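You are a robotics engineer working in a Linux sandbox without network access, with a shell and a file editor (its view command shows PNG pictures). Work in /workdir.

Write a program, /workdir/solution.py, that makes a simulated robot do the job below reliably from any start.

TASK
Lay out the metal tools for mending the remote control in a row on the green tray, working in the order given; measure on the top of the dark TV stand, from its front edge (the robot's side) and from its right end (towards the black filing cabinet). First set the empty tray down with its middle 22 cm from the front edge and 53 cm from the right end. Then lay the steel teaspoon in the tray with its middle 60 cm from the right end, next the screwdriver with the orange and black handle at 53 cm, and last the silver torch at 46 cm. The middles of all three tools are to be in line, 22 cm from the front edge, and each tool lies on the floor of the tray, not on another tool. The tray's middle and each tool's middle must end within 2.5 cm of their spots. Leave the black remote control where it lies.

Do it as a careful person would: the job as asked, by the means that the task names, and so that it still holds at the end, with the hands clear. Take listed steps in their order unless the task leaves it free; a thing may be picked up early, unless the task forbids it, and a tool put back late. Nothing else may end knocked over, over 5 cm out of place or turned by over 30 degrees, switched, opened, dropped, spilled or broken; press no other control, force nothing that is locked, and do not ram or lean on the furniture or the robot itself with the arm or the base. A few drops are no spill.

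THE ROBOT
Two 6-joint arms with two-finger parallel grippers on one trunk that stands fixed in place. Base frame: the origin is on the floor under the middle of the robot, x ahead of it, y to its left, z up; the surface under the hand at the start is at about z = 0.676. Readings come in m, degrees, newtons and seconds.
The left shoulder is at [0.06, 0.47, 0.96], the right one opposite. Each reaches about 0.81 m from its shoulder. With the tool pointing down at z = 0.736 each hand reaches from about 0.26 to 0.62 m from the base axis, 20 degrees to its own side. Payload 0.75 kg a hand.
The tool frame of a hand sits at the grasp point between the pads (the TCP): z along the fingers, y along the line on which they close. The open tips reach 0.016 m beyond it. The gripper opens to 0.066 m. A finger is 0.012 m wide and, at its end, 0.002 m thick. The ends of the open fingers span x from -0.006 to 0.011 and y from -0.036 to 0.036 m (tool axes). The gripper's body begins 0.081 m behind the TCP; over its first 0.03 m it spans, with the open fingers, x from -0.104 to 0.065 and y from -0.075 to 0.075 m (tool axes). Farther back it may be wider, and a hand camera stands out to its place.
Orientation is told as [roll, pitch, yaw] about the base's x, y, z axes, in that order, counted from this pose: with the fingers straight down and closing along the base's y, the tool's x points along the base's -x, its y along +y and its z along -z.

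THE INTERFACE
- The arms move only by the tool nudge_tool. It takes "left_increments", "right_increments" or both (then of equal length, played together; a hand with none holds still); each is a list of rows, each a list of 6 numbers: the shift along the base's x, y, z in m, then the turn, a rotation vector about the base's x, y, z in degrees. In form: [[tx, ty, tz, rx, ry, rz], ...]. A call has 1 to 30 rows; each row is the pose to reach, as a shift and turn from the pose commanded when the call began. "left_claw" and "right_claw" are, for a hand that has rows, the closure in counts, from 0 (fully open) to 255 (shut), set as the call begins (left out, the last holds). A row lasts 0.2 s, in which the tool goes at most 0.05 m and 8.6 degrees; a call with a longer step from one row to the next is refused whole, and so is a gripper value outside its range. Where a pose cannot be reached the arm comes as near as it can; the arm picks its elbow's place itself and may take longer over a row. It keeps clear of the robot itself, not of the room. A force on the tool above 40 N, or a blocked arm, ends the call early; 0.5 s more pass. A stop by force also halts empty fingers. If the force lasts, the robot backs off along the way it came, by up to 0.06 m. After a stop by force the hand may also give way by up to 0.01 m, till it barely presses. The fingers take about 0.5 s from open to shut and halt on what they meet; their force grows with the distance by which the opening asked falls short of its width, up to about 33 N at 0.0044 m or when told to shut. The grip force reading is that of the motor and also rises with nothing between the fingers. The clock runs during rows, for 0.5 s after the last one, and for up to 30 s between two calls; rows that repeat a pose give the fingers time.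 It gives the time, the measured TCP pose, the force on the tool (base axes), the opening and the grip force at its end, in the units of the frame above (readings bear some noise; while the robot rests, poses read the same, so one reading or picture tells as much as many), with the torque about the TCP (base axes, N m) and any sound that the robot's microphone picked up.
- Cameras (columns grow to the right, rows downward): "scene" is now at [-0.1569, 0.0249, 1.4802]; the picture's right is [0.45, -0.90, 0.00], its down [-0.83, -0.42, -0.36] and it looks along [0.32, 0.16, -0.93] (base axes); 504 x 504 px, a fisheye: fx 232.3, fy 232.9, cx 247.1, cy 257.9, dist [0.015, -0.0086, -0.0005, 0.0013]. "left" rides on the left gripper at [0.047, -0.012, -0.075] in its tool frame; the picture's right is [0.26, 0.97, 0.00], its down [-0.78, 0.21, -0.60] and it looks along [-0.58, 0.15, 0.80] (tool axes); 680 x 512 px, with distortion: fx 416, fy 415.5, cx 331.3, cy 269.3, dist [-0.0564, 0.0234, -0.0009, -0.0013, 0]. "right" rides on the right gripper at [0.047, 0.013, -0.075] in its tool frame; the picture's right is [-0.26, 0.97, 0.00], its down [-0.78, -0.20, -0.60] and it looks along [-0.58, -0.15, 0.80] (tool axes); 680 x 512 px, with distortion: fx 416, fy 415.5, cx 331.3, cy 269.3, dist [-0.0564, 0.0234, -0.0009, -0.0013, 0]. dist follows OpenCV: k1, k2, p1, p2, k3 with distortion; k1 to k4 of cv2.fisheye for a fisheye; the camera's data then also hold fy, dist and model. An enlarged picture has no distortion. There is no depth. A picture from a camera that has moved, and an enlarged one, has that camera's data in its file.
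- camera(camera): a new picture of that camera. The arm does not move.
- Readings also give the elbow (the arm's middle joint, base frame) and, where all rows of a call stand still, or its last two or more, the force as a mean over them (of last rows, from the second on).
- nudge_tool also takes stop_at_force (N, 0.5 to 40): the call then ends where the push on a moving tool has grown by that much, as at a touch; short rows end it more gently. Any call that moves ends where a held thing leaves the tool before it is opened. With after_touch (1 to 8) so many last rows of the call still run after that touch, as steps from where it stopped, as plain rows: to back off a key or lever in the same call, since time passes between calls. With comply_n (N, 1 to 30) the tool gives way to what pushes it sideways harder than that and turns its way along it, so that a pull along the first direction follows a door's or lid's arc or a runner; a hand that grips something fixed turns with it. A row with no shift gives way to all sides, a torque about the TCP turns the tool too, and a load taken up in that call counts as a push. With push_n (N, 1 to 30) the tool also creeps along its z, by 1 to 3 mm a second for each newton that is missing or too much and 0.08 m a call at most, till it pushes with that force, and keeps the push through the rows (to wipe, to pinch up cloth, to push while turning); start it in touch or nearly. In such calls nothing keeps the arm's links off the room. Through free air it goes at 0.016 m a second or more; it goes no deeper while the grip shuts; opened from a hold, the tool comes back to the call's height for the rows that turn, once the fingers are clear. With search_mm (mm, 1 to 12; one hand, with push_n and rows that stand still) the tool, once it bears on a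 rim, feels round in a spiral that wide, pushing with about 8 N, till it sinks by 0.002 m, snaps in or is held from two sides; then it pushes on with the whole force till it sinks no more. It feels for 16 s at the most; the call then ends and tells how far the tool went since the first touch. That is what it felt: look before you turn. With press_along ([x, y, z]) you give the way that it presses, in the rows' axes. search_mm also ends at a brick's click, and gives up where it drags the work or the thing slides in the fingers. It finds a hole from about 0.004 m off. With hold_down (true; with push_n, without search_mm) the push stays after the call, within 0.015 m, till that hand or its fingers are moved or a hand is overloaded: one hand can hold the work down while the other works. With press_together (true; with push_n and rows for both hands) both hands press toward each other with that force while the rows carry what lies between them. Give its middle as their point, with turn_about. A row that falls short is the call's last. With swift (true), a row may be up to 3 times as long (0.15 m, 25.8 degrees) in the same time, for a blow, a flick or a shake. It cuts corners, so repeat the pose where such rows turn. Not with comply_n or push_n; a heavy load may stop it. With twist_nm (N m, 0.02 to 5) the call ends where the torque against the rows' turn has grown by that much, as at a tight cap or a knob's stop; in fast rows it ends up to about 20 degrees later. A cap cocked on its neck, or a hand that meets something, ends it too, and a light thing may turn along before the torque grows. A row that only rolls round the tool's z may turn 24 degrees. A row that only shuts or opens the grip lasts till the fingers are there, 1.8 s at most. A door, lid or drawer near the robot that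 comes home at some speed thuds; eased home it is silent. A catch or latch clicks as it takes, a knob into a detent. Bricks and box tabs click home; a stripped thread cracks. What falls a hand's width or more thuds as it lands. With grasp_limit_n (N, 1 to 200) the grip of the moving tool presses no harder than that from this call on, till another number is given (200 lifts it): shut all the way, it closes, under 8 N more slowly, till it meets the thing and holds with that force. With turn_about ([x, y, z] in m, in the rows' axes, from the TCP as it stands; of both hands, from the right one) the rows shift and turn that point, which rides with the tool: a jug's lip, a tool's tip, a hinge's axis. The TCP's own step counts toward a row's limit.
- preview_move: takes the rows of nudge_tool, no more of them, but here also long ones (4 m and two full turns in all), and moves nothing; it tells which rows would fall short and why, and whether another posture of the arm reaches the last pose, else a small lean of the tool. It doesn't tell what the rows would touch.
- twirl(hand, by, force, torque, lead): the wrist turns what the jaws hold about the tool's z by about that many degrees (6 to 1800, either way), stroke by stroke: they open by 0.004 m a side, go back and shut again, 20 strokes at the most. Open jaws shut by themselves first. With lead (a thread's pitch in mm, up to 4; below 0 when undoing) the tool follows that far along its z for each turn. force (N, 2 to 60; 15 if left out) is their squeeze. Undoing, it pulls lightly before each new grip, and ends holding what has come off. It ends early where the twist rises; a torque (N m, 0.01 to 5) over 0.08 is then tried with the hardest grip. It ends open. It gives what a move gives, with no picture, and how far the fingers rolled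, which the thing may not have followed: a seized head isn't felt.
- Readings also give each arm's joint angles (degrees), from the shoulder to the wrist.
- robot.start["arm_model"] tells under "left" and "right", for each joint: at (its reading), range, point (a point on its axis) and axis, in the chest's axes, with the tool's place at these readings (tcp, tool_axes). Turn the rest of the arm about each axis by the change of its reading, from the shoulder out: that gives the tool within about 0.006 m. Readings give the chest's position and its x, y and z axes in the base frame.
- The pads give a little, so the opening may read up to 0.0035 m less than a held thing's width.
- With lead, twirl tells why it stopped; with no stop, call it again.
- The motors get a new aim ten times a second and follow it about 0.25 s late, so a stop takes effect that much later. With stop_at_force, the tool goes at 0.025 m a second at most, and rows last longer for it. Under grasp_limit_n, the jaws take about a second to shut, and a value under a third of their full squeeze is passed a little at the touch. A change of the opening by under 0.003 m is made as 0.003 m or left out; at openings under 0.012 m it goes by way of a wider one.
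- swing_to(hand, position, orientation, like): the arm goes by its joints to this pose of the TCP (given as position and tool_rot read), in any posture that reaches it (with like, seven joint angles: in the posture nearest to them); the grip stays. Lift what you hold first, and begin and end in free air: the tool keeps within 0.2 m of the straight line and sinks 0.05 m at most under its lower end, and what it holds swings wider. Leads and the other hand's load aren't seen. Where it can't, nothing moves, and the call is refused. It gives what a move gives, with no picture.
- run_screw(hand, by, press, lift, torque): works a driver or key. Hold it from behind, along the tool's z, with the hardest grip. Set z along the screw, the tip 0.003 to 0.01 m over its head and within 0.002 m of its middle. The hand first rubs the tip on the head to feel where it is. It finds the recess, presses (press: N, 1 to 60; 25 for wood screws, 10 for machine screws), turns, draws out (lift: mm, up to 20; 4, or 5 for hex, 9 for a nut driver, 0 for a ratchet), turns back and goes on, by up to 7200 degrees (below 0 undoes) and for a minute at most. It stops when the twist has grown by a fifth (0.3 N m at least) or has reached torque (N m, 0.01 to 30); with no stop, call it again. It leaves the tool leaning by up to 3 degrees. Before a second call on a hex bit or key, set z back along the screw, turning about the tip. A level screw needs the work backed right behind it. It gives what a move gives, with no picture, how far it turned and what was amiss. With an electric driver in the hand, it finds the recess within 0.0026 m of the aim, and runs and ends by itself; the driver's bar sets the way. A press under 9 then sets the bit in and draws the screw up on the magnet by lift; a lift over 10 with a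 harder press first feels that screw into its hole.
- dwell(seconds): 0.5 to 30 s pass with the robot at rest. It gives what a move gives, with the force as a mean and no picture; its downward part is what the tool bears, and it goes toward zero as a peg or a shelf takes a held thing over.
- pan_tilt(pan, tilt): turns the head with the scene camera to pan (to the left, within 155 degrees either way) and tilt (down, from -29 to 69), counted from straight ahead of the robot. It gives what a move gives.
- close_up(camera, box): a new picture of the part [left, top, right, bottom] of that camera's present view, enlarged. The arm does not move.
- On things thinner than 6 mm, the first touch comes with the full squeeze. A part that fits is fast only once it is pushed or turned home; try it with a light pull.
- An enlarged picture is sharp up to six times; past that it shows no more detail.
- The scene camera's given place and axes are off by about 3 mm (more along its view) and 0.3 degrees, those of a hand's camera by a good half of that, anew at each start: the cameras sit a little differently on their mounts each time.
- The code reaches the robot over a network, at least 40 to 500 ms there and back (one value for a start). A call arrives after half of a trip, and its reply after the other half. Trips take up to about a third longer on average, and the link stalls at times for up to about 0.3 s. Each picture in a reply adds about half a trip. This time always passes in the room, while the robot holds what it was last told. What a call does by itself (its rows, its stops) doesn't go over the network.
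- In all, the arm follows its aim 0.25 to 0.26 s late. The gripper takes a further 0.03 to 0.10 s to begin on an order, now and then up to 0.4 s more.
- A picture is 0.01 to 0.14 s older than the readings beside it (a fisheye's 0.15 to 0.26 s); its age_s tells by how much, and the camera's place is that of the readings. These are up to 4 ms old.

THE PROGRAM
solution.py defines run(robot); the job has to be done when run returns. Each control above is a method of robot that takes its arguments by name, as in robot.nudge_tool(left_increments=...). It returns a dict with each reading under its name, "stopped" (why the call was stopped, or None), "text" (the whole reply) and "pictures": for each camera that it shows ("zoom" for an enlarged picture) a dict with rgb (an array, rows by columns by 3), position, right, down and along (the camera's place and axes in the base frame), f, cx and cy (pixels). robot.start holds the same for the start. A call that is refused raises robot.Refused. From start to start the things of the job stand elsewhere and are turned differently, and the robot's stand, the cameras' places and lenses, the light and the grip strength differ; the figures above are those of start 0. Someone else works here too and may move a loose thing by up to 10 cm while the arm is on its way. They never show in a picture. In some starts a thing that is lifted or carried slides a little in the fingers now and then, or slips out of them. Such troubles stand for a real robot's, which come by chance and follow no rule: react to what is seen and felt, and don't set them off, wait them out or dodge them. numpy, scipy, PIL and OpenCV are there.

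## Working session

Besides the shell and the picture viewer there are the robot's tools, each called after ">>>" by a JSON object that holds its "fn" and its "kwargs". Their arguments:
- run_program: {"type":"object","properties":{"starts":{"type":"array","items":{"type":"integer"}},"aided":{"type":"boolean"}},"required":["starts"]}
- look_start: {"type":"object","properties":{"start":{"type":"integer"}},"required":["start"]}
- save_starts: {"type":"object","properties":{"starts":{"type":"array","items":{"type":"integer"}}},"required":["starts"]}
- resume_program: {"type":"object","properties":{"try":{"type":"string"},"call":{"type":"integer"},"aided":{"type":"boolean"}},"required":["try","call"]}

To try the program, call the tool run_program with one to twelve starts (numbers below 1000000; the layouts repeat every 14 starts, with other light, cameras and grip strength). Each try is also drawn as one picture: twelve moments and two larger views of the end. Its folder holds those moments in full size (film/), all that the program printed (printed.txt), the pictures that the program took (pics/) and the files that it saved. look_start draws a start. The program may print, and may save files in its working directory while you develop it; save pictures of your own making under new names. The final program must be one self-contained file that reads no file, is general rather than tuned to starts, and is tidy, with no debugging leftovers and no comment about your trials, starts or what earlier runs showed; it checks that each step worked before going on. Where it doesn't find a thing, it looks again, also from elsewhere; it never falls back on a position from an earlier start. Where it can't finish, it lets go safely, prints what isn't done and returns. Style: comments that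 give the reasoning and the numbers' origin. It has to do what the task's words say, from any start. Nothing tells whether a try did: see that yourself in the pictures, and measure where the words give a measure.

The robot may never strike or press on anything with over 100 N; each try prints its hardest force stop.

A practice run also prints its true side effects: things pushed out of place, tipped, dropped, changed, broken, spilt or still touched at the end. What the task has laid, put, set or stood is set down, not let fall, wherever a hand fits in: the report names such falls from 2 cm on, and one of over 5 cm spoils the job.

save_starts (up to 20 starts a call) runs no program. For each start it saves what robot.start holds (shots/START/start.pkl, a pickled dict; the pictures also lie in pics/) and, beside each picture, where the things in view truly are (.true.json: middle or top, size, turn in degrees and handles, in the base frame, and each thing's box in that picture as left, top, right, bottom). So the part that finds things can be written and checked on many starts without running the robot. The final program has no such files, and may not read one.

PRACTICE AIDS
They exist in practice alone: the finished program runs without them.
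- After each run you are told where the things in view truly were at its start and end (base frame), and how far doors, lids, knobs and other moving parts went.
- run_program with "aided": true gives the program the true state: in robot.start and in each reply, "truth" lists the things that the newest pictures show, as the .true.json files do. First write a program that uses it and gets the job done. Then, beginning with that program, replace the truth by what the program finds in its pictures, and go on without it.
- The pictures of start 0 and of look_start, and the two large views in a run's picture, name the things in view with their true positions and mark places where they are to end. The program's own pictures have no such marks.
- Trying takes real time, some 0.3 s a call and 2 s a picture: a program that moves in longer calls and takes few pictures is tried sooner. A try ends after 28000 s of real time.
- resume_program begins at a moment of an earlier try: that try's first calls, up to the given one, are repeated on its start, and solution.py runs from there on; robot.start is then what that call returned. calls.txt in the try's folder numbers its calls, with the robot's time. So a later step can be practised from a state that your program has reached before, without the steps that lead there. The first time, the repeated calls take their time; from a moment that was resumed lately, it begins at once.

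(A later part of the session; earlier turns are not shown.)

```bash
cd /workdir; ls -R runs/003_start2; cat runs/003_start2/calls.txt; cut -c1-600 runs/003_start2/printed.txt | grep -v -E "^(left_|chest)" | head -120
```

```text
runs/003_start2:
calls.txt
film
film.png
log.pkl
pics
printed.txt
solution.py

runs/003_start2/film:
00_0s.png
01_0s.png
02_0s.png
03_1s.png
04_1s.png
05_1s.png
06_1s.png
07_1s.png
08_1s.png
09_4s.png
10_4s.png
11_4s.png

runs/003_start2/pics:
000_left.json
000_left.png
000_right.json
000_right.png
000_scene.json
000_scene.png
002_scene.json
002_scene.png
003_zoom.json
003_zoom.png
004_zoom.json
004_zoom.png
005_zoom.json
005_zoom.png
007_zoom.json
007_zoom.png
1 1.3 s pan_tilt
2 1.4 s camera
3 1.5 s close_up
4 1.6 s close_up
5 1.7 s close_up
6 2.5 s nudge_tool
7 2.6 s close_up
8 2.7 s preview_move
9 2.8 s preview_move
10 3.9 s dwell
== pan ['stopped', 't', 'left_position'] pics []
t: 1.3
right_position: [0.4748, -0.2323, 0.9243]
right_tool_rot: [-0.4, 0.6, 0.1]
right_force: [-5.3, -3.1, -1.4]
right_torque: [0.09, -0.28, -0.01]
right_opening: 0.0659
right_grip_force: 0.1
right_joint angles: [29.8, 27.3, 0.0, 77.3, 0.0, 76.2, 29.7]
right_elbow: [0.225, -0.375, 1.199]
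head pan, tilt: [0.0, 50.0]
== cam ['stopped', 'taken', 'truth'] pics ['scene']
taken
== zoom ['stopped', '1.68 times; it has an f, cx and cy of its own', 'truth'] pics ['zoom']
1.68 times; it has an f, cx and cy of its own
{'position': array([-0.13  ,  0.    ,  1.5021]), 'right': array([ 1.e-04, -1.e+00,  0.e+00]), 'down': array([-0.7657,  0.    , -0.6432]), 'along': array([ 0.6432,  0.    , -0.7657]), 'f': 389.2, 'cx': 232.1, 'cy': 291.8, 'age_s': 0.191, 'rgb': (504, 504, 3)}
== zoom ['stopped', '4.32 times; it has an f, cx and cy of its own', 'truth'] pics ['zoom']
4.32 times; it has an f, cx and cy of its own
{'position': array([-0.13  ,  0.    ,  1.5021]), 'right': array([ 0., -1.,  0.]), 'down': array([-0.7657,  0.    , -0.6432]), 'along': array([ 0.6432,  0.    , -0.7657]), 'f': 1004.3, 'cx': -99.5, 'cy': 341.5, 'age_s': 0.178, 'rgb': (504, 504, 3)}
== zoom ['stopped', '4.62 times; it has an f, cx and cy of its own', 'truth'] pics ['zoom']
4.62 times; it has an f, cx and cy of its own
== nudge ['stopped', 't', 'left_position'] pics []
t: 2.5
right_position: [0.4733, -0.2333, 0.9343]
right_tool_rot: [-1.0, 1.7, 0.0]
right_force: [-4.4, -1.8, -6.8]
right_torque: [0.12, -0.23, -0.02]
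right_opening: 0.0659
right_grip_force: 0.0
right_joint angles: [29.8, 27.3, 0.0, 75.3, 0.0, 79.4, 29.7]
right_elbow: [0.225, -0.375, 1.199]
right joints allow a turn about the tool's z of: [140.0, -200.0]
head pan, tilt: [0.0, 50.0]
== zoom ['stopped', '0.97 times; it has an f, cx and cy of its own', 'truth'] pics ['zoom']
0.97 times; it has an f, cx and cy of its own
{'position': array([ 0.4285, -0.2195,  1.0102]), 'right': array([ 0.2549,  0.9666, -0.0251]), 'down': array([ 0.7934, -0.1941,  0.5768]), 'along': array([ 0.5527, -0.167 , -0.8165]), 'f': 401.5, 'cx': 329.8, 'cy': 269.2, 'age_s': 0.112, 'rgb': (513, 680, 3)}
{'stopped': None, 'text': 'right hand would fall short: row 1 (row 1: joint 2 at its end (1 is at the shoulder); short by 0.161 m and 0.0 degrees; no clear posture reaches the last pose from here)', 'right hand would fall short': 'row 1 (row 1: joint 2 at its end (1 is at the shoulder); short by 0.161 m and 0.0 degrees; no clear posture reaches the last pose from here)', 'truth': [{'name': 'tent peg tray', 'centre': [0.41, 0.28, 0.696], 'size': [0.25, 0.33, 0.04], 'yaw': 0.0, 'tilt': 0, 'foot_top_z': [0.676, 0.716]}, {'name': 'tv stand top', 'top': [0.423, 0.029, 0.676], 'size': [0.94, 0.4], '
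{'stopped': None, 'text': 'every row is in reach', 'every row is in reach': '', 'truth': [{'name': 'tent peg tray', 'centre': [0.41, 0.28, 0.696], 'size': [0.25, 0.33, 0.04], 'yaw': 0.0, 'tilt': 0, 'foot_top_z': [0.676, 0.716]}, {'name': 'tv stand top', 'top': [0.423, 0.029, 0.676], 'size': [0.94, 0.4], 'yaw': -90.0}, {'name': 'teaspoon', 'centre': [0.296, -0.074, 0.683], 'size': [0.14, 0.029, 0.014], 'yaw': -90.0, 'tilt': 0, 'foot_top_z': [0.676, 0.69], 'handles': [[0.296, -0.055, 0.683]]}, {'name': 'cross screwdriver', 'centre': [0.551, -0.157, 0.691], 'size': [0.204, 0.034, 0.031], 'yaw': 0
== dwell ['stopped', 't', 'left_position'] pics []
t: 3.9
right_position: [0.4736, -0.2332, 0.9349]
right_tool_rot: [-1.0, 1.7, 0.0]
right_force: [-2.6, -2.2, -6.4]
right_mean force: [-3.73, -1.3, -6.55]
right_torque: [0.12, -0.25, 0.01]
right_opening: 0.0659
right_grip_force: 0.1
right_joint angles: [29.8, 27.3, 0.0, 75.2, 0.0, 79.5, 29.7]
right_elbow: [0.225, -0.375, 1.199]
head pan, tilt: [0.0, 50.0]
```

View /workdir/runs/003_start2/film.png

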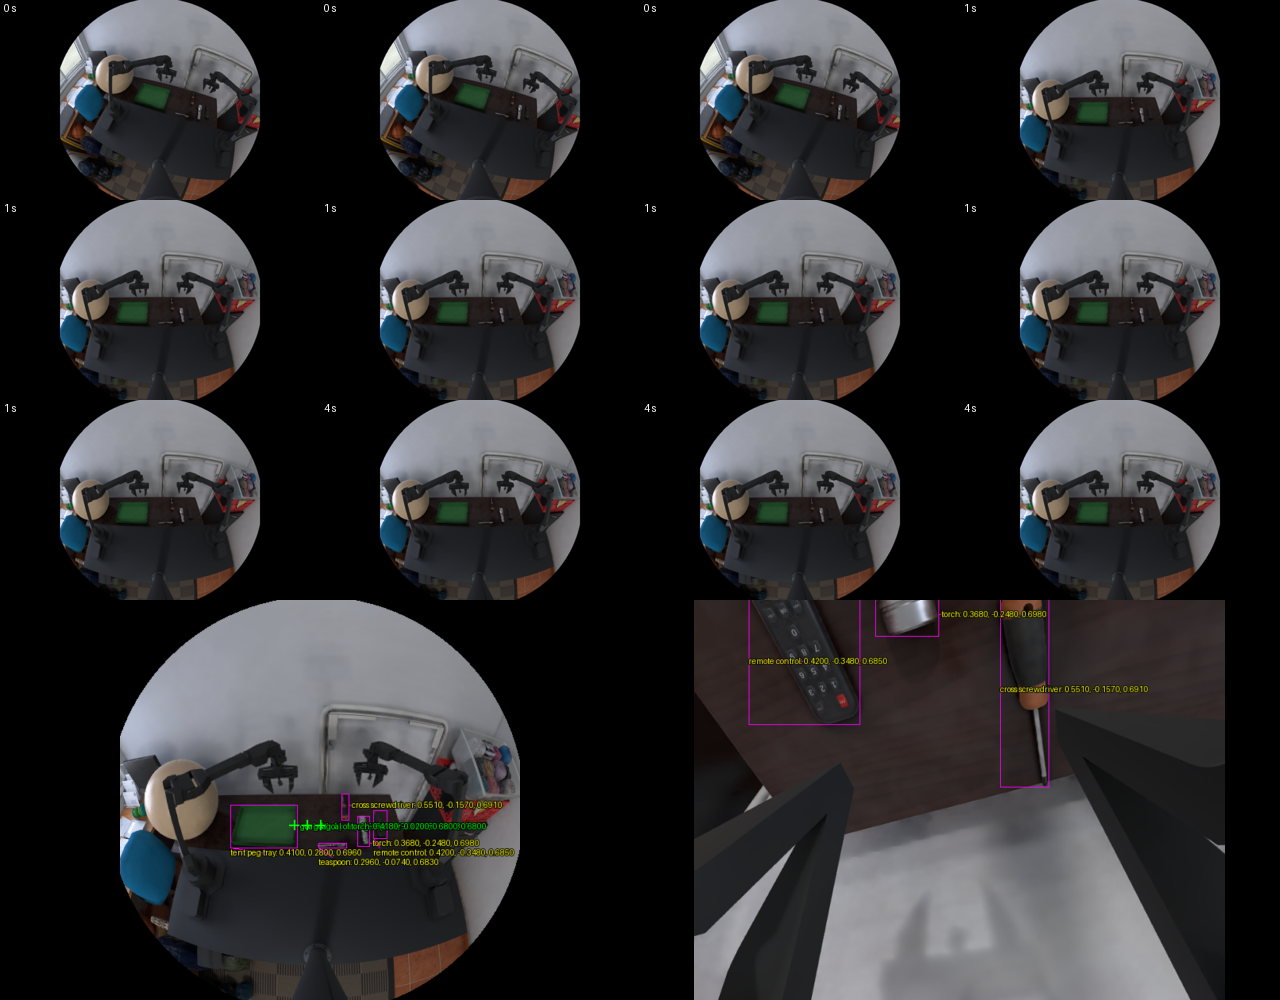

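```bash
cd /workdir; python3 -c "
from PIL import Image
p='runs/003_start2/pics/'
M=Image.new('RGB',(1512,504))
for i,n in enumerate(['003','004','005']): M.paste(Image.open(p+n+'_zoom.png'),(i*504,0))
M.save('tmp/a.png')"
```

```text
(no output)
```

View /workdir/tmp/a.png

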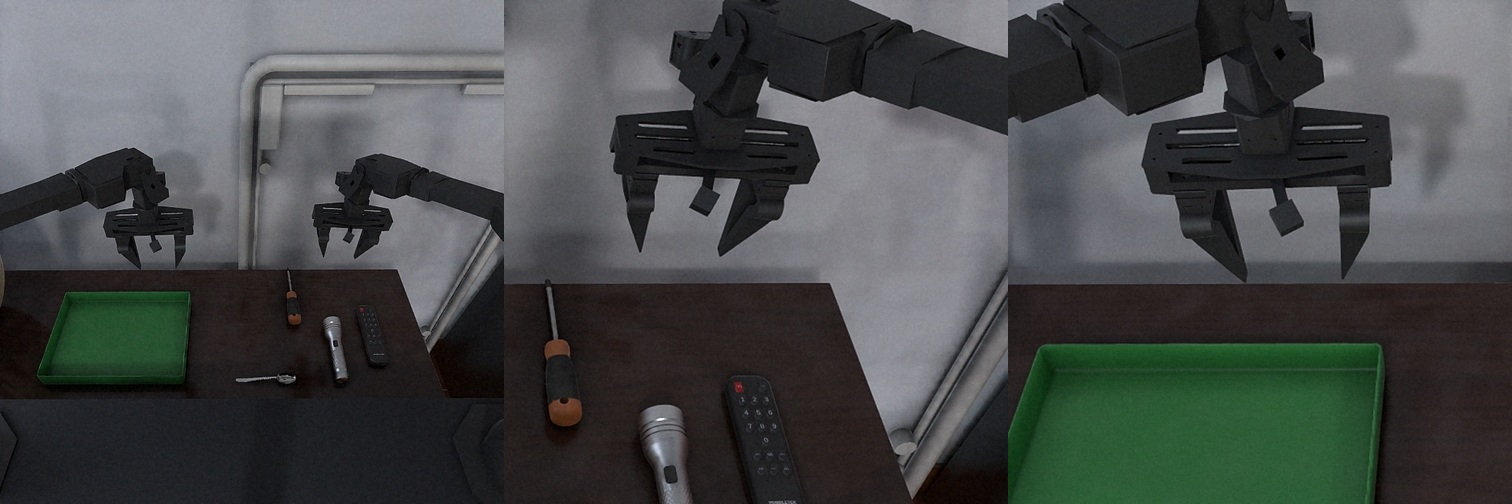

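```bash
mkdir -p /workdir/dev; cd /workdir/dev; cat > base.py <<'EOF'
import numpy as np, cv2, pickle, time, json
from scipy.spatial.transform import Rotation as Rot

DOWN = np.diag([-1.0, 1.0, -1.0])
def rot(v): return Rot.from_rotvec(v).as_matrix()
def rotvec(R): return Rot.from_matrix(R).as_rotvec()
def from_rpy(rpy): return Rot.from_euler('xyz', rpy, degrees=True).as_matrix() @ DOWN
def to_rpy(R): return Rot.from_matrix(R @ DOWN).as_euler('xyz', degrees=True)

class View:
    def __init__(s, pic):
        s.rgb = pic.get('rgb'); s.p = np.array(pic['position'], float)
        R = np.array([pic['right'], pic['down'], pic['along']], float).T
        u, _, vt = np.linalg.svd(R); s.R = u @ vt
        s.f = pic['f']; s.fy = pic.get('fy', pic['f']); s.cx = pic['cx']; s.cy = pic['cy']
        s.dist = np.array(pic.get('dist', np.zeros(5)), float); s.model = pic.get('model', 'radial')
    def project(s, P):
        c = (np.asarray(P, float) - s.p) @ s.R
        x, y = c[..., 0] / c[..., 2], c[..., 1] / c[..., 2]
        if s.model == 'fisheye':
            r = np.hypot(c[..., 0], c[..., 1]) + 1e-12; th = np.arctan2(r, c[..., 2]); k = s.dist
            d = th * (1 + k[0]*th**2 + k[1]*th**4 + k[2]*th**6 + k[3]*th**8)
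            x, y = d * c[..., 0] / r, d * c[..., 1] / r
        else:
            k1, k2, p1, p2, k3 = s.dist; r2 = x*x + y*y; g = 1 + k1*r2 + k2*r2**2 + k3*r2**3
            x, y = x*g + 2*p1*x*y + p2*(r2 + 2*x*x), y*g + p1*(r2 + 2*y*y) + 2*p2*x*y
        return np.stack([s.f*x + s.cx, s.fy*y + s.cy], -1)
    def ray(s, uv):
        uv = np.asarray(uv, float).reshape(-1, 1, 2); K = np.array([[s.f,0,s.cx],[0,s.fy,s.cy],[0,0,1]])
        n = cv2.fisheye.undistortPoints(uv, K, s.dist) if s.model == 'fisheye' else cv2.undistortPoints(uv, K, s.dist)
        n = n.reshape(-1, 2)
        return np.c_[n, np.ones(len(n))] @ s.R.T
    def on_plane(s, uv, z):
        d = s.ray(uv); return s.p + d * ((z - s.p[2]) / d[:, 2:3])

class Chain:
    def __init__(s, m, chest):
        keep = [i for i, (a, b) in enumerate(m['range']) if b > a]
        s.keep = keep
        s.at = np.radians(m['at'])[keep]; s.range = np.radians(m['range'])[keep]
        s.pt = np.array(m['point'])[keep] + chest; s.ax = np.array(m['axis'])[keep]
        s.ax /= np.linalg.norm(s.ax, axis=1)[:, None]
        s.tcp = np.array(m['tcp']) + chest
        u, _, vt = np.linalg.svd(np.array(m['tool_axes']).T); s.R0 = u @ vt
    def fk(s, q, jac=False):
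        R = np.eye(3); t = np.zeros(3); P = []; A = []
        for p, a, d in zip(s.pt, s.ax, q - s.at):
            P.append(R @ p + t); A.append(R @ a)
            Q = cv2.Rodrigues(a * d)[0]; t = R @ (p - Q @ p) + t; R = R @ Q
        p = R @ s.tcp + t
        if jac:
            P = np.array(P); A = np.array(A)
            return p, R @ s.R0, np.vstack([np.cross(A, p - P).T, A.T]), P
        return p, R @ s.R0
    def ik(s, p, R, q):
        q = q.copy()
        for _ in range(60):
            a, B, J, _ = s.fk(q, True)
            e = np.r_[p - a, rotvec(R @ B.T)]
            if np.abs(e).max() < 1e-5: return q
            dq = np.linalg.solve(J.T @ J + 1e-5*np.eye(6), J.T @ e)
            q += dq * min(1, 0.3 / np.abs(dq).max())
        return None

class Mover:
    def __init__(s, robot):
        s.r = robot; s.last = robot.start; s.log = []
        st = robot.start
        s.cmd = {h: (np.array(st[h+'_position']), from_rpy(st[h+'_tool_rot'])) for h in ('left', 'right')}
    def go(s, h, p, R, step=0.03, hold=0, claw=None, **kw):
        p0, R0 = s.cmd[h]; d = np.array(p) - p0; w = np.degrees(rotvec(R @ R0.T))
        n = int(max(1, np.ceil(np.linalg.norm(d)/step), np.ceil(np.linalg.norm(w)/7)))
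        assert n + hold <= 30
        rows = [list(map(float, np.r_[d, w] * (i+1) / n)) for i in range(n)]; rows += [rows[-1]] * hold
        a = {h+'_increments': rows}
        if claw is not None: a[h+'_claw'] = claw
        r = s.r.nudge_tool(**a, **kw); s.last = r
        s.cmd[h] = (np.array(p, float), R)
        s.log.append(('go', h, np.array(p, float), R, r))
        print(h, 'cmd', np.round(p, 4), np.round(to_rpy(R), 1), 'got', r[h+'_position'], r[h+'_tool_rot'], 'F', r[h+'_force'], 'op', r[h+'_opening'], r[h+'_grip_force'], r['stopped'])
        return r
    def pic(s, cam, box=None):
        r = s.r.camera(camera=cam) if box is None else s.r.close_up(camera=cam, box=box)
        s.log.append(('pic', cam, box, r, s.last)); return list(r['pictures'].values())[0]
    def save(s): pickle.dump((s.r.start, s.log), open('log.pkl', 'wb'))
EOF
cat > e1.py <<'EOF'
def run(robot):
    m = Mover(robot)
    T = {t['name']: t for t in robot.start['truth']}
    robot.pan_tilt(pan=0, tilt=50)
    m.go('left', [0.35,0.3,1.0], from_rpy([0,0,0]))
    m.go('right', [0.35,-0.3,1.0], from_rpy([0,0,0]))
    v = View(m.pic('scene'))
    def zoom(P, half):
        u = v.project(np.array(P)); m.pic('scene', [int(u[0]-half), int(u[1]-half), int(u[0]+half), int(u[1]+half)])
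    for n in ['teaspoon','cross screwdriver','torch','remote control']: zoom(T[n]['centre'], 38)
    zoom(T['tent peg tray']['centre'], 55)
    zoom([0.4,-0.25,0.676], 80); zoom([0.4,0.25,0.676], 80)
    for n in ['teaspoon','cross screwdriver','torch']:
        c = np.array(T[n]['handles'][0])
        yaw = 0 if n != 'teaspoon' else 90
        for dz in (0.2, 0.12, 0.06):
            m.go('right', c + [0,0,dz], from_rpy([0,0,yaw]), hold=2); m.pic('right')
        m.go('right', c + [0,0,0.15], from_rpy([0,0,yaw]), hold=2)
    c = np.array(T['tent peg tray']['centre'])
    for p, rpy in [([0,0,0.25],[0,0,0]), ([-0.125,0,0.2],[0,0,-90]), ([-0.125,0,0.08],[0,0,-90]),([0,0.165,0.15],[0,0,0]),([0,0.165,0.07],[0,0,0]),([0,0,0.25],[0,20,0])]:
        m.go('left', c + p, from_rpy(rpy), hold=2); m.pic('left')
    m.save()
EOF
cat base.py e1.py > ../solution.py
```

```text
(no output)
```

>>> {"fn": "run_program", "kwargs": {"starts": [9], "aided": true}}

```text
start 9: the program ran to its end; ended at 55 s after 44 calls; force stops 0; side effects: none; picture: runs/004_start9/film.png
truly, at the start (base frame, m): tent peg tray middle [0.434, 0.173, 0.696], turned 0.0 degrees; tv stand top top [0.473, 0.029, 0.676], turned -90.0 degrees; teaspoon middle [0.361, -0.281, 0.683], turned -90.0 degrees; cross screwdriver middle [0.54, -0.195, 0.691], turned 0.0 degrees; torch middle [0.586, -0.346, 0.698], turned 0.0 degrees; remote control middle [0.47, -0.462, 0.685], turned -90.0 degrees
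truly, at the end (base frame, m): tent peg tray middle [0.434, 0.173, 0.696], turned 0.0 degrees; tv stand top top [0.473, 0.029, 0.676], turned -90.0 degrees; teaspoon middle [0.361, -0.281, 0.683], turned -90.0 degrees; cross screwdriver middle [0.54, -0.195, 0.691], turned 0.0 degrees; torch middle [0.586, -0.346, 0.698], turned 0.0 degrees; remote control middle [0.47, -0.462, 0.685], turned -90.0 degrees; plastic table top middle [0.796, -0.412, 0.6], turned -90.0 degrees
-0.1, 0.5, -0.1] F [11.1, -7.9, 0.0] op 0.066 0.0 None
right cmd [ 0.35 -0.3   1.  ] [0. 0. 0.] got [0.355, -0.2986, 0.9969] [-0.5, 0.4, -0.1] F [14.2, 7.1, 1.4] op 0.066 0.1 None
right cmd [ 0.361 -0.262  0.883] [ 0.  0. 90.] got [0.3633, -0.2631, 0.8908] [0.7, -0.9, 89.7] F [1.9, 1.8, 5.6] op 0.066 0.2 None
right cmd [ 0.361 -0.262  0.803] [ 0.  0. 90.] got [0.3633, -0.2626, 0.81] [0.8, -1.0, 89.7] F [3.1, 1.6, 7.2] op 0.066 0.1 None
right cmd [ 0.361 -0.262  0.743] [ 0.  0. 90.] got [0.3631, -0.2625, 0.7502] [0.8, -1.0, 89.7] F [3.4, 1.0, 6.0] op 0.066 0.1 None
right cmd [ 0.361 -0.262  0.833] [ 0.  0. 90.] got [0.3554, -0.2669, 0.8244] [2.8, 0.2, 90.0] F [-1.8, -1.2, -10.8] op 0.066 0.1 None
right cmd [ 0.484 -0.195  0.891] [0. 0. 0.] got [0.4819, -0.1958, 0.8916] [0.2, -0.6, 0.1] F [-17.9, -11.7, -2.0] op 0.066 0.1 None
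right cmd [ 0.484 -0.195  0.811] [0. 0. 0.] got [0.4842, -0.1946, 0.8166] [0.4, -0.9, 0.1] F [3.8, 3.1, 6.4] op 0.066 0.1 None
right cmd [ 0.484 -0.195  0.751] [0. 0. 0.] got [0.4841, -0.1948, 0.7563] [0.2, -0.5, 0.1] F [2.6, 2.7, 5.0] op 0.066 0.0 None
right cmd [ 0.484 -0.195  0.841] [0. 0. 0.] got [0.477, -0.1994, 0.8219] [-1.3, 1.8, 0.1] F [-1.7, -0.6, -8.9] op 0.066 0.0 None
right cmd [ 0.563 -0.347  0.894] [0. 0. 0.] got [0.5601, -0.3465, 0.8853] [-0.1, 0.8, 0.1] F [-13.8, -2.1, -4.7] op 0.066 0.0 None
right cmd [ 0.563 -0.347  0.814] [0. 0. 0.] got [0.5629, -0.3462, 0.8187] [0.2, -0.5, 0.1] F [5.2, 0.8, 4.4] op 0.066 0.0 None
right cmd [ 0.563 -0.347  0.754] [0. 0. 0.] got [0.5627, -0.3462, 0.7591] [0.2, -0.5, 0.1] F [4.4, 1.1, 4.9] op 0.066 0.0 None
right cmd [ 0.563 -0.347  0.844] [0. 0. 0.] got [0.5554, -0.348, 0.8222] [-0.4, 2.2, 0.1] F [-0.7, 0.1, -9.1] op 0.066 0.0 None
left cmd [0.434 0.173 0.946] [0. 0. 0.] got [0.4329, 0.1742, 0.9507] [-0.7, -0.2, 0.0] F [-13.6, 12.0, -3.6] op 0.066 0.1 None
left cmd [0.309 0.173 0.896] [  0.   0. -90.] got [0.3092, 0.1748, 0.8928] [-2.5, 0.9, -89.6] F [9.4, -9.7, -3.6] op 0.066 0.1 None
left cmd [0.309 0.173 0.776] [  0.   0. -90.] got [0.3103, 0.173, 0.7859] [-1.1, -0.5, -89.8] F [2.7, -2.1, 5.5] op 0.066 0.0 None
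left cmd [0.434 0.338 0.846] [0. 0. 0.] got [0.428, 0.3381, 0.8401] [-0.3, 1.4, -0.5] F [-1.4, -0.4, -8.5] op 0.066 0.1 None
left cmd [0.434 0.338 0.766] [0. 0. 0.] got [0.434, 0.3369, 0.7756] [-0.9, -0.7, 0.2] F [3.9, -0.3, 4.8] op 0.066 0.0 None
left cmd [0.434 0.173 0.946] [ 0. 20.  0.] got [0.434, 0.1754, 0.9506] [-0.3, 19.5, 0.5] F [-15.1, 12.5, -3.0] op 0.066 0.0 None
```

```bash
cd /workdir; cat > dev/mont.py <<'EOF'
import sys,cv2,numpy as np
def mont(ims,cols,out,scale=1.0,gamma=1.0):
    ims=[cv2.imread(i) if isinstance(i,str) else i for i in ims]
    h=max(i.shape[0] for i in ims); w=max(i.shape[1] for i in ims)
    rows=(len(ims)+cols-1)//cols
    M=np.zeros((rows*h,cols*w,3),np.uint8)
    for k,i in enumerate(ims): M[(k//cols)*h:(k//cols)*h+i.shape[0],(k%cols)*w:(k%cols)*w+i.shape[1]]=i
    if gamma!=1: M=((M/255.)**gamma*255).astype(np.uint8)
    if scale!=1: M=cv2.resize(M,None,fx=scale,fy=scale,interpolation=cv2.INTER_AREA if scale<1 else cv2.INTER_CUBIC)
    cv2.imwrite(out,M)
if __name__=='__main__':
    mont(sys.argv[5:],int(sys.argv[2]),sys.argv[1],float(sys.argv[3]),float(sys.argv[4]))
EOF
P=runs/004_start9/pics; ls $P/*.png; python3 dev/mont.py tmp/a.png 4 0.9 0.7 $P/*zoom.png; python3 dev/mont.py tmp/b.png 3 0.8 0.7 $(ls $P/*right.png | tail -9);  python3 dev/mont.py tmp/c.png 3 0.7 0.7 $(ls $P/*left.png | tail -6)
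```

```text
runs/004_start9/pics/000_left.png
runs/004_start9/pics/000_right.png
runs/004_start9/pics/000_scene.png
runs/004_start9/pics/005_scene.png
runs/004_start9/pics/006_zoom.png
runs/004_start9/pics/007_zoom.png
runs/004_start9/pics/008_zoom.png
runs/004_start9/pics/009_zoom.png
runs/004_start9/pics/010_zoom.png
runs/004_start9/pics/011_zoom.png
runs/004_start9/pics/012_zoom.png
runs/004_start9/pics/015_right.png
runs/004_start9/pics/017_right.png
runs/004_start9/pics/019_right.png
runs/004_start9/pics/023_right.png
runs/004_start9/pics/026_right.png
runs/004_start9/pics/028_right.png
runs/004_start9/pics/032_right.png
runs/004_start9/pics/034_right.png
runs/004_start9/pics/036_right.png
runs/004_start9/pics/040_left.png
runs/004_start9/pics/043_left.png
runs/004_start9/pics/045_left.png
runs/004_start9/pics/048_left.png
runs/004_start9/pics/050_left.png
runs/004_start9/pics/053_left.png
```

View /workdir/tmp/a.png

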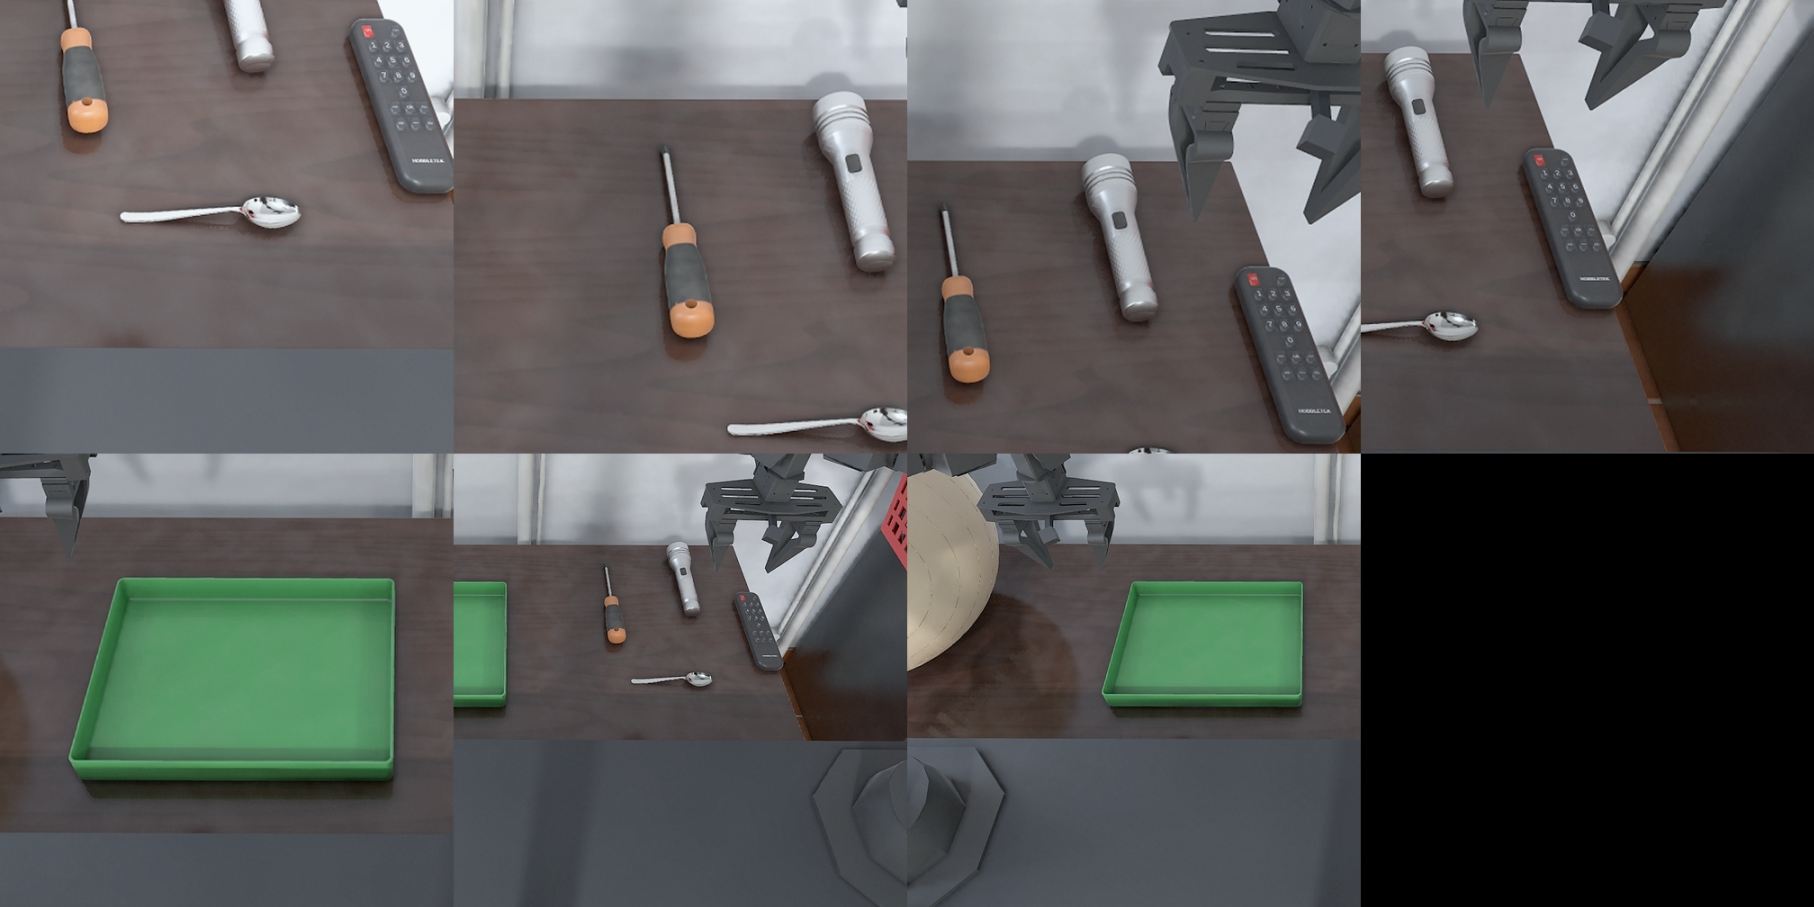

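View /workdir/tmp/b.png

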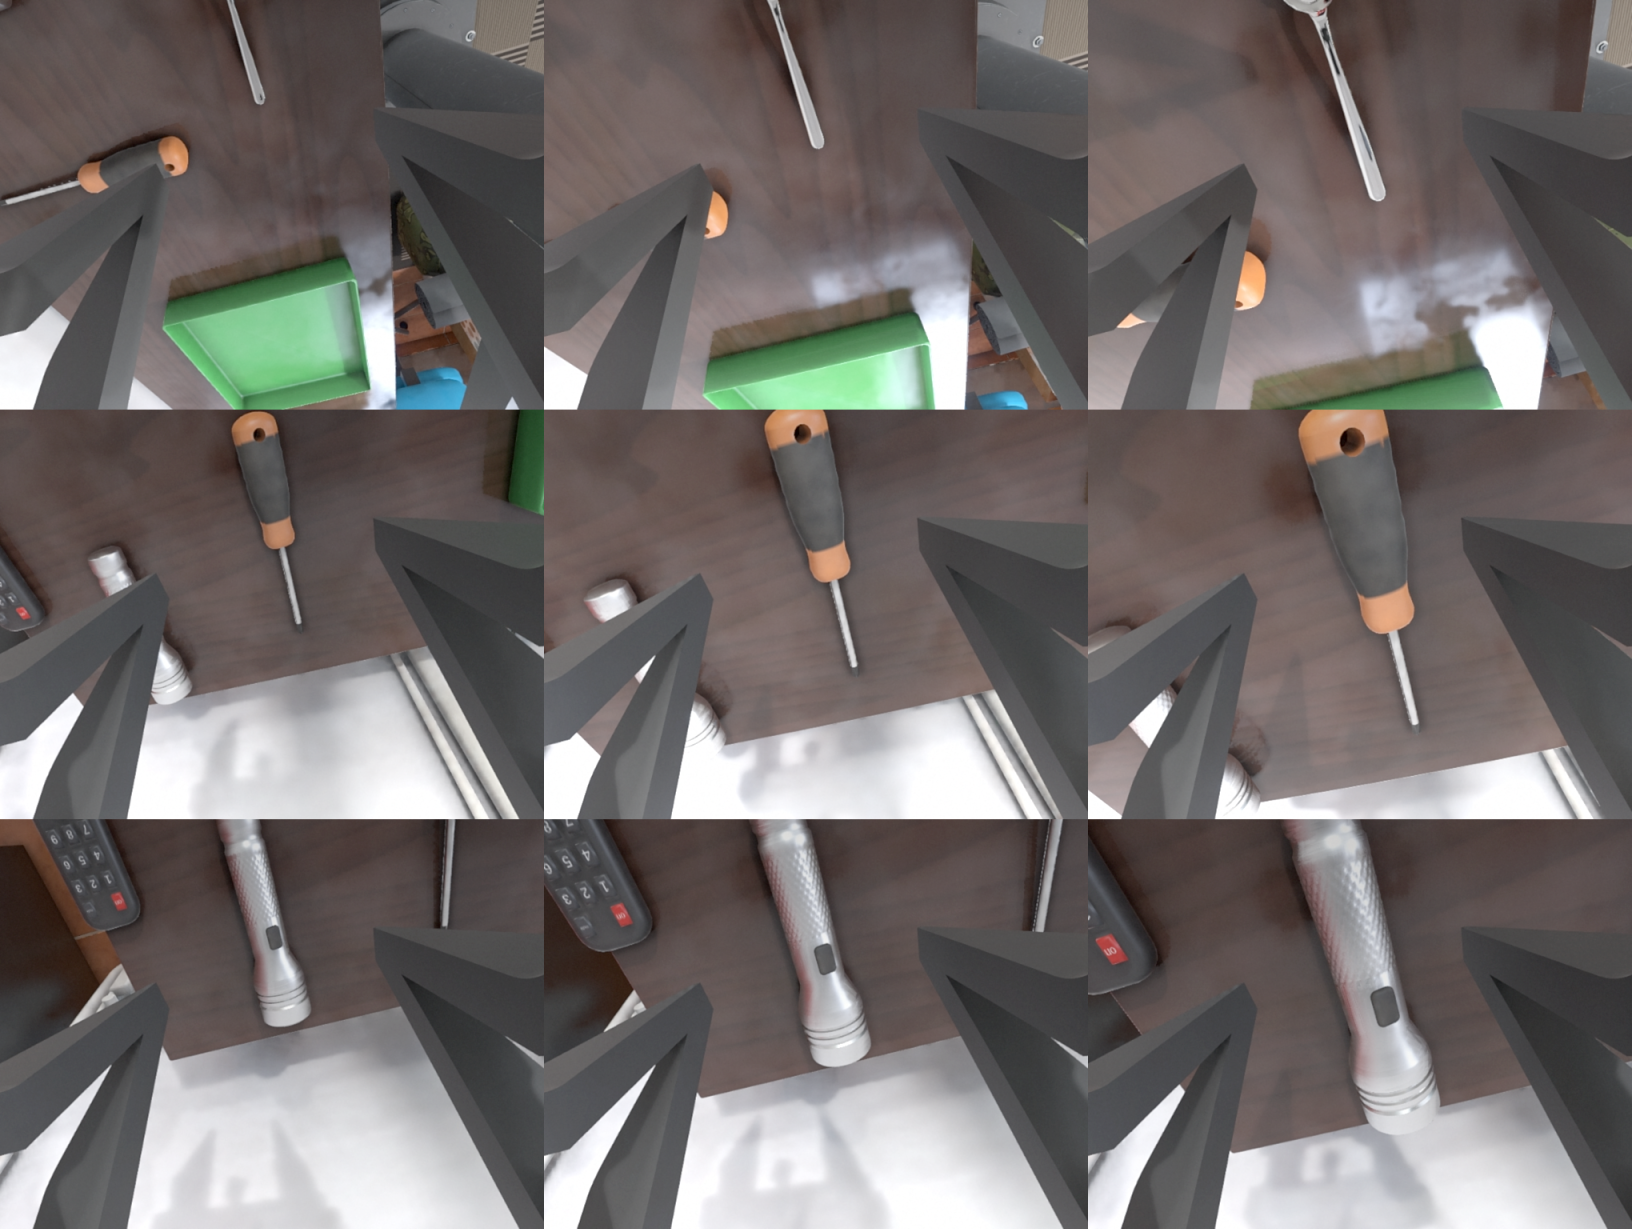

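View /workdir/tmp/c.png

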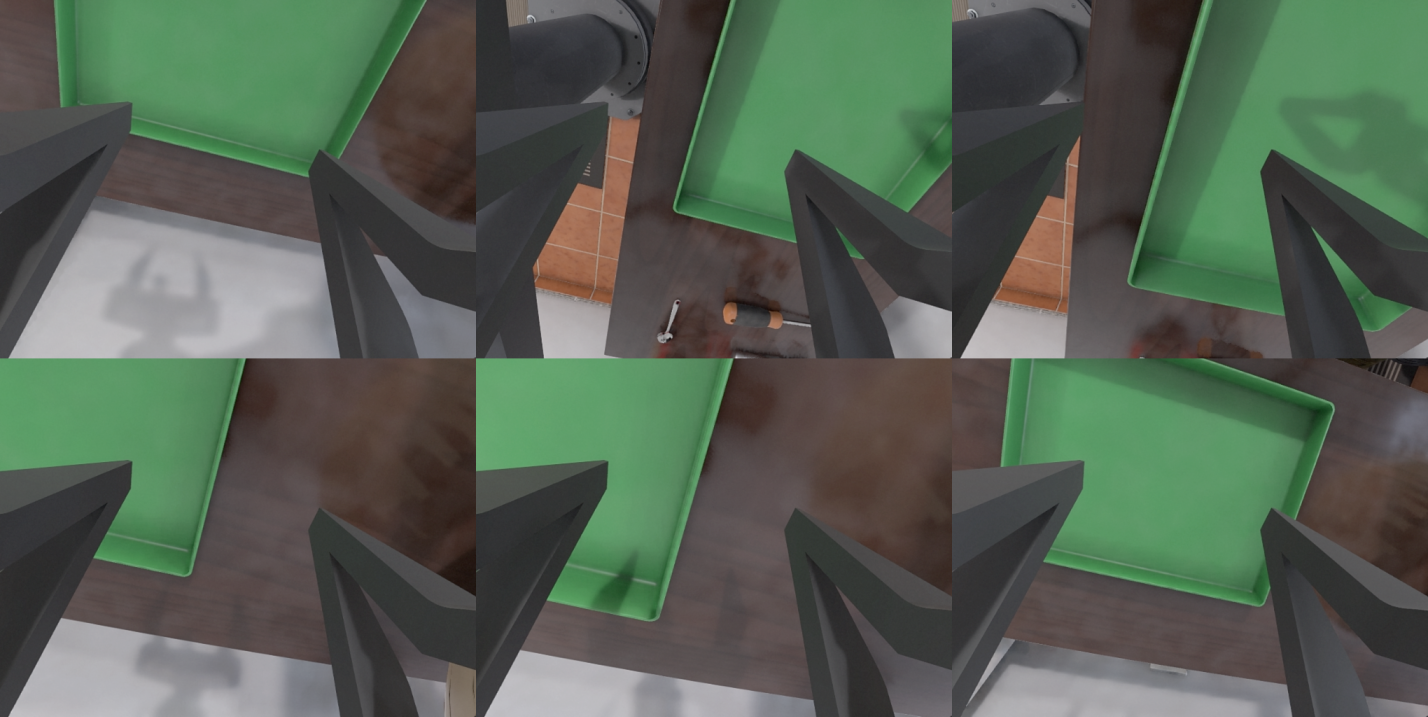

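```bash
cd /workdir/dev; cat > t1.py <<'EOF'
from base import *
from mont import mont
st,log=pickle.load(open('../runs/004_start9/log.pkl','rb'))
pics=[l for l in log if l[0]=='pic']
def ortho(v,x0,x1,y0,y1,z,res):
    xs=np.arange(x1,x0,-res); ys=np.arange(y1,y0,-res)
    X,Y=np.meshgrid(xs,ys,indexing='ij'); uv=v.project(np.stack([X,Y,X*0+z],-1)).astype(np.float32)
    return cv2.remap(v.rgb[...,::-1].copy(),uv[...,0],uv[...,1],cv2.INTER_CUBIC)
if __name__=='__main__':
    V=[View(list(l[3]['pictures'].values())[0]) for l in pics]
    for v in V: print(v.p,v.f,v.cx,v.cy,v.rgb.shape)
    # stand edges
    v=V[6]; im=ortho(v,0.15,0.8,-0.6,0.0,0.676,0.001).astype(float).mean(2)
    for y in (-0.1,-0.2,-0.4):
        c=im[:,int((0-y)*1000)]; g=np.abs(np.diff(c)); i=np.argsort(-g)[:6]; print(y,[(round(0.8-k/1000-0.0005,4),int(g[k])) for k in i])
    for x in (0.65,0.6,0.35,0.3):
        c=im[int((0.8-x)*1000),400:]; g=np.abs(np.diff(c)); i=np.argsort(-g)[:4]; print(x,[(round(-0.4-k/1000-0.0005,4),int(g[k])) for k in i])
    ims=[]
    for s in (0,3,6,8):
        d=pickle.load(open(f'../shots/{s}/start.pkl','rb')); v=View(d['pictures']['scene'])
        im=ortho(v,0.1,0.85,-0.7,0.8,0.676,0.002)
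        im=((im/255.)**0.55*255).astype(np.uint8)
        t=[t for t in json.load(open(f'../shots/{s}/pics/000_scene.true.json'))['things'] if 'top' in t][0]['top']
        for dx in (-.225,.225):
            for dy in (-.51,.51): cv2.circle(im,(int((0.8-t[1]-dy)/.002),int((0.85-t[0]-dx)/.002)),3,(0,255,0),1)
        ims.append(im)
    mont(ims,2,'../tmp/a.png')
EOF
python3 t1.py
```

```text
[-1.301e-01  1.000e-04  1.502e+00] 232.3 247.1 257.9 (504, 504, 3)
[-1.301e-01  1.000e-04  1.502e+00] 1341.0 -167.7 27.2 (504, 504, 3)
[-1.301e-01  1.000e-04  1.502e+00] 1463.7 -24.5 244.2 (504, 504, 3)
[-1.301e-01  1.000e-04  1.502e+00] 1361.0 -200.3 303.0 (504, 504, 3)
[-1.301e-01  1.000e-04  1.502e+00] 1230.6 -330.0 171.2 (504, 504, 3)
[-1.301e-01  1.000e-04  1.502e+00] 977.3 443.3 161.6 (504, 504, 3)
[-1.301e-01  1.000e-04  1.502e+00] 603.1 61.9 156.7 (504, 504, 3)
[-1.301e-01  1.000e-04  1.502e+00] 603.1 442.5 156.5 (504, 504, 3)
[ 0.3517 -0.3111  0.9653] 416.0 331.3 269.3 (512, 680, 3)
[ 0.3515 -0.311   0.8845] 416.0 331.3 269.3 (512, 680, 3)
[ 0.3512 -0.3109  0.8246] 416.0 331.3 269.3 (512, 680, 3)
[ 0.4341 -0.1834  0.9662] 416.0 331.3 269.3 (512, 680, 3)
[ 0.4358 -0.1826  0.8911] 416.0 331.3 269.3 (512, 680, 3)
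[ 0.436  -0.1825  0.8309] 416.0 331.3 269.3 (512, 680, 3)
[ 0.5139 -0.3337  0.9611] 416.0 331.3 269.3 (512, 680, 3)
[ 0.5151 -0.3338  0.8932] 416.0 331.3 269.3 (512, 680, 3)
[ 0.5147 -0.3342  0.8336] 416.0 331.3 269.3 (512, 680, 3)
[0.3862 0.1621 1.0258] 416.0 331.3 269.3 (512, 680, 3)
[0.3003 0.2205 0.9693] 416.0 331.3 269.3 (512, 680, 3)
[0.2999 0.2204 0.861 ] 416.0 331.3 269.3 (512, 680, 3)
[0.383  0.326  0.9167] 416.0 331.3 269.3 (512, 680, 3)
[0.3865 0.3251 0.8503] 416.0 331.3 269.3 (512, 680, 3)
[0.4157 0.1624 1.0372] 416.0 331.3 269.3 (512, 680, 3)
-0.1 [(np.float64(0.7015), 12), (np.float64(0.7025), 12), (np.float64(0.7035), 10), (np.float64(0.7005), 7), (np.float64(0.7185), 6), (np.float64(0.7175), 5)]
-0.2 [(np.float64(0.4725), 32), (np.float64(0.4455), 31), (np.float64(0.4445), 31), (np.float64(0.6355), 31), (np.float64(0.4715), 27), (np.float64(0.5375), 26)]
-0.4 [(np.float64(0.7005), 32), (np.float64(0.7015), 32), (np.float64(0.6995), 26), (np.float64(0.6975), 10), (np.float64(0.7025), 10), (np.float64(0.6965), 6)]
0.65 [(np.float64(-0.5355), 91), (np.float64(-0.4775), 77), (np.float64(-0.5365), 65), (np.float64(-0.5725), 58)]
0.6 [(np.float64(-0.4775), 60), (np.float64(-0.4785), 56), (np.float64(-0.4765), 29), (np.float64(-0.4795), 27)]
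0.35 [(np.float64(-0.4775), 12), (np.float64(-0.4785), 10), (np.float64(-0.4885), 9), (np.float64(-0.4905), 4)]
0.3 [(np.float64(-0.4765), 27), (np.float64(-0.4785), 25), (np.float64(-0.4885), 13), (np.float64(-0.4795), 7)]
```

View /workdir/tmp/a.png

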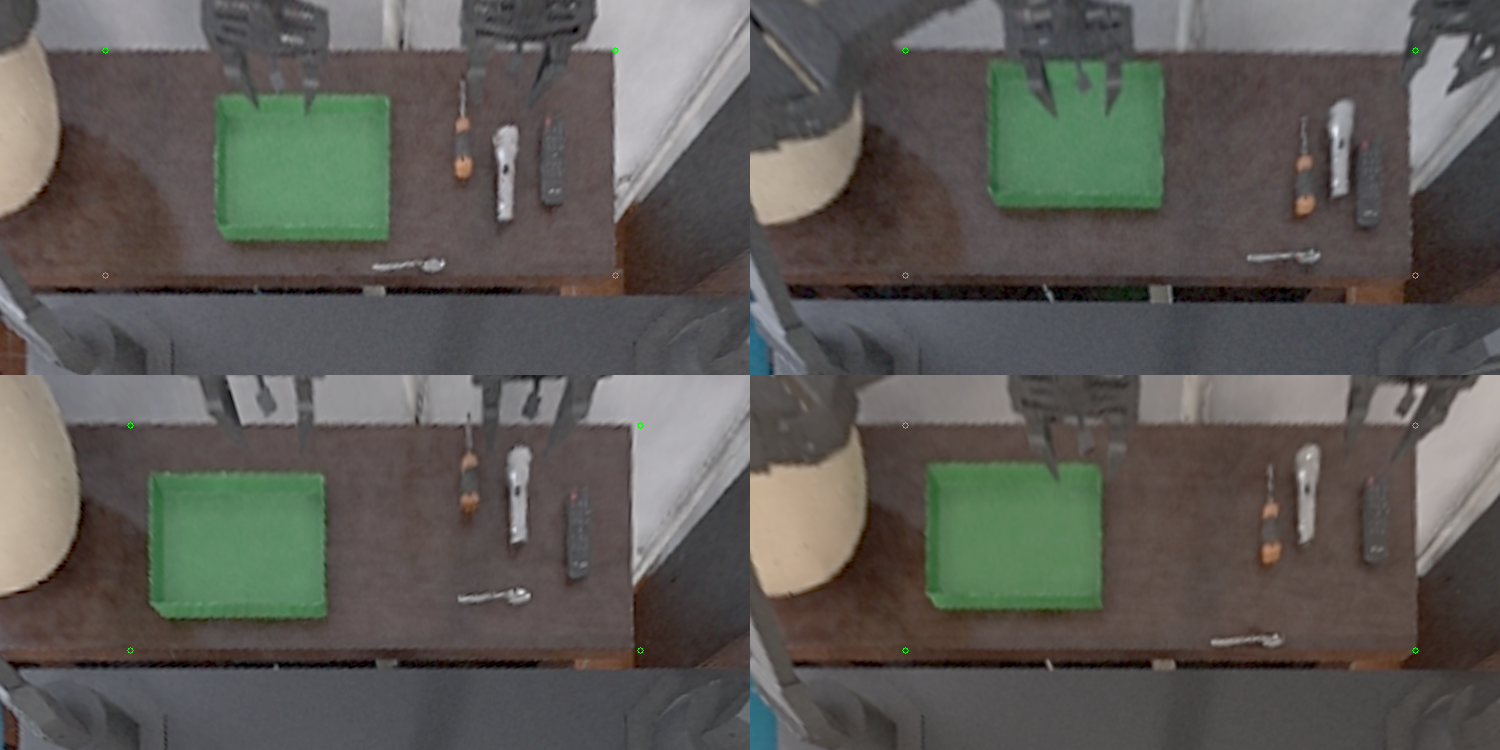

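```bash
cd /workdir/dev; cat > t2.py <<'EOF'
from t1 import *
V=[View(list(l[3]['pictures'].values())[0]) for l in pics]
T={t['name']:t for t in st['truth']}
ims=[]
for n,v,z in (('teaspoon',V[1],0.684),('cross screwdriver',V[2],0.691),('torch',V[3],0.695),('remote control',V[4],0.693)):
    c=T[n]['centre']; res=0.0002
    if n=='teaspoon': im=ortho(v,c[0]-.03,c[0]+.03,c[1]-.12,c[1]+.12,z,res)
    else: im=np.ascontiguousarray(np.rot90(ortho(v,c[0]-.12,c[0]+.12,c[1]-.03,c[1]+.03,z,res),-1))
    im=((im/255.)**0.7*255).astype(np.uint8)[:300,:1200].copy()
    for k in range(0,1200,50):
        cv2.line(im,(k,0),(k,12),(0,255,255),1); cv2.putText(im,str((k-600)//5),(k,25),0,0.35,(0,255,255))
    for k in range(0,300,25): cv2.line(im,(0,k),(12,k),(0,255,255),1); cv2.line(im,(595,k),(605,k),(0,255,255),1)
    ims.append(im)
mont(ims,1,'../tmp/a.png')
EOF
python3 t2.py
```

```text
(no output)
```

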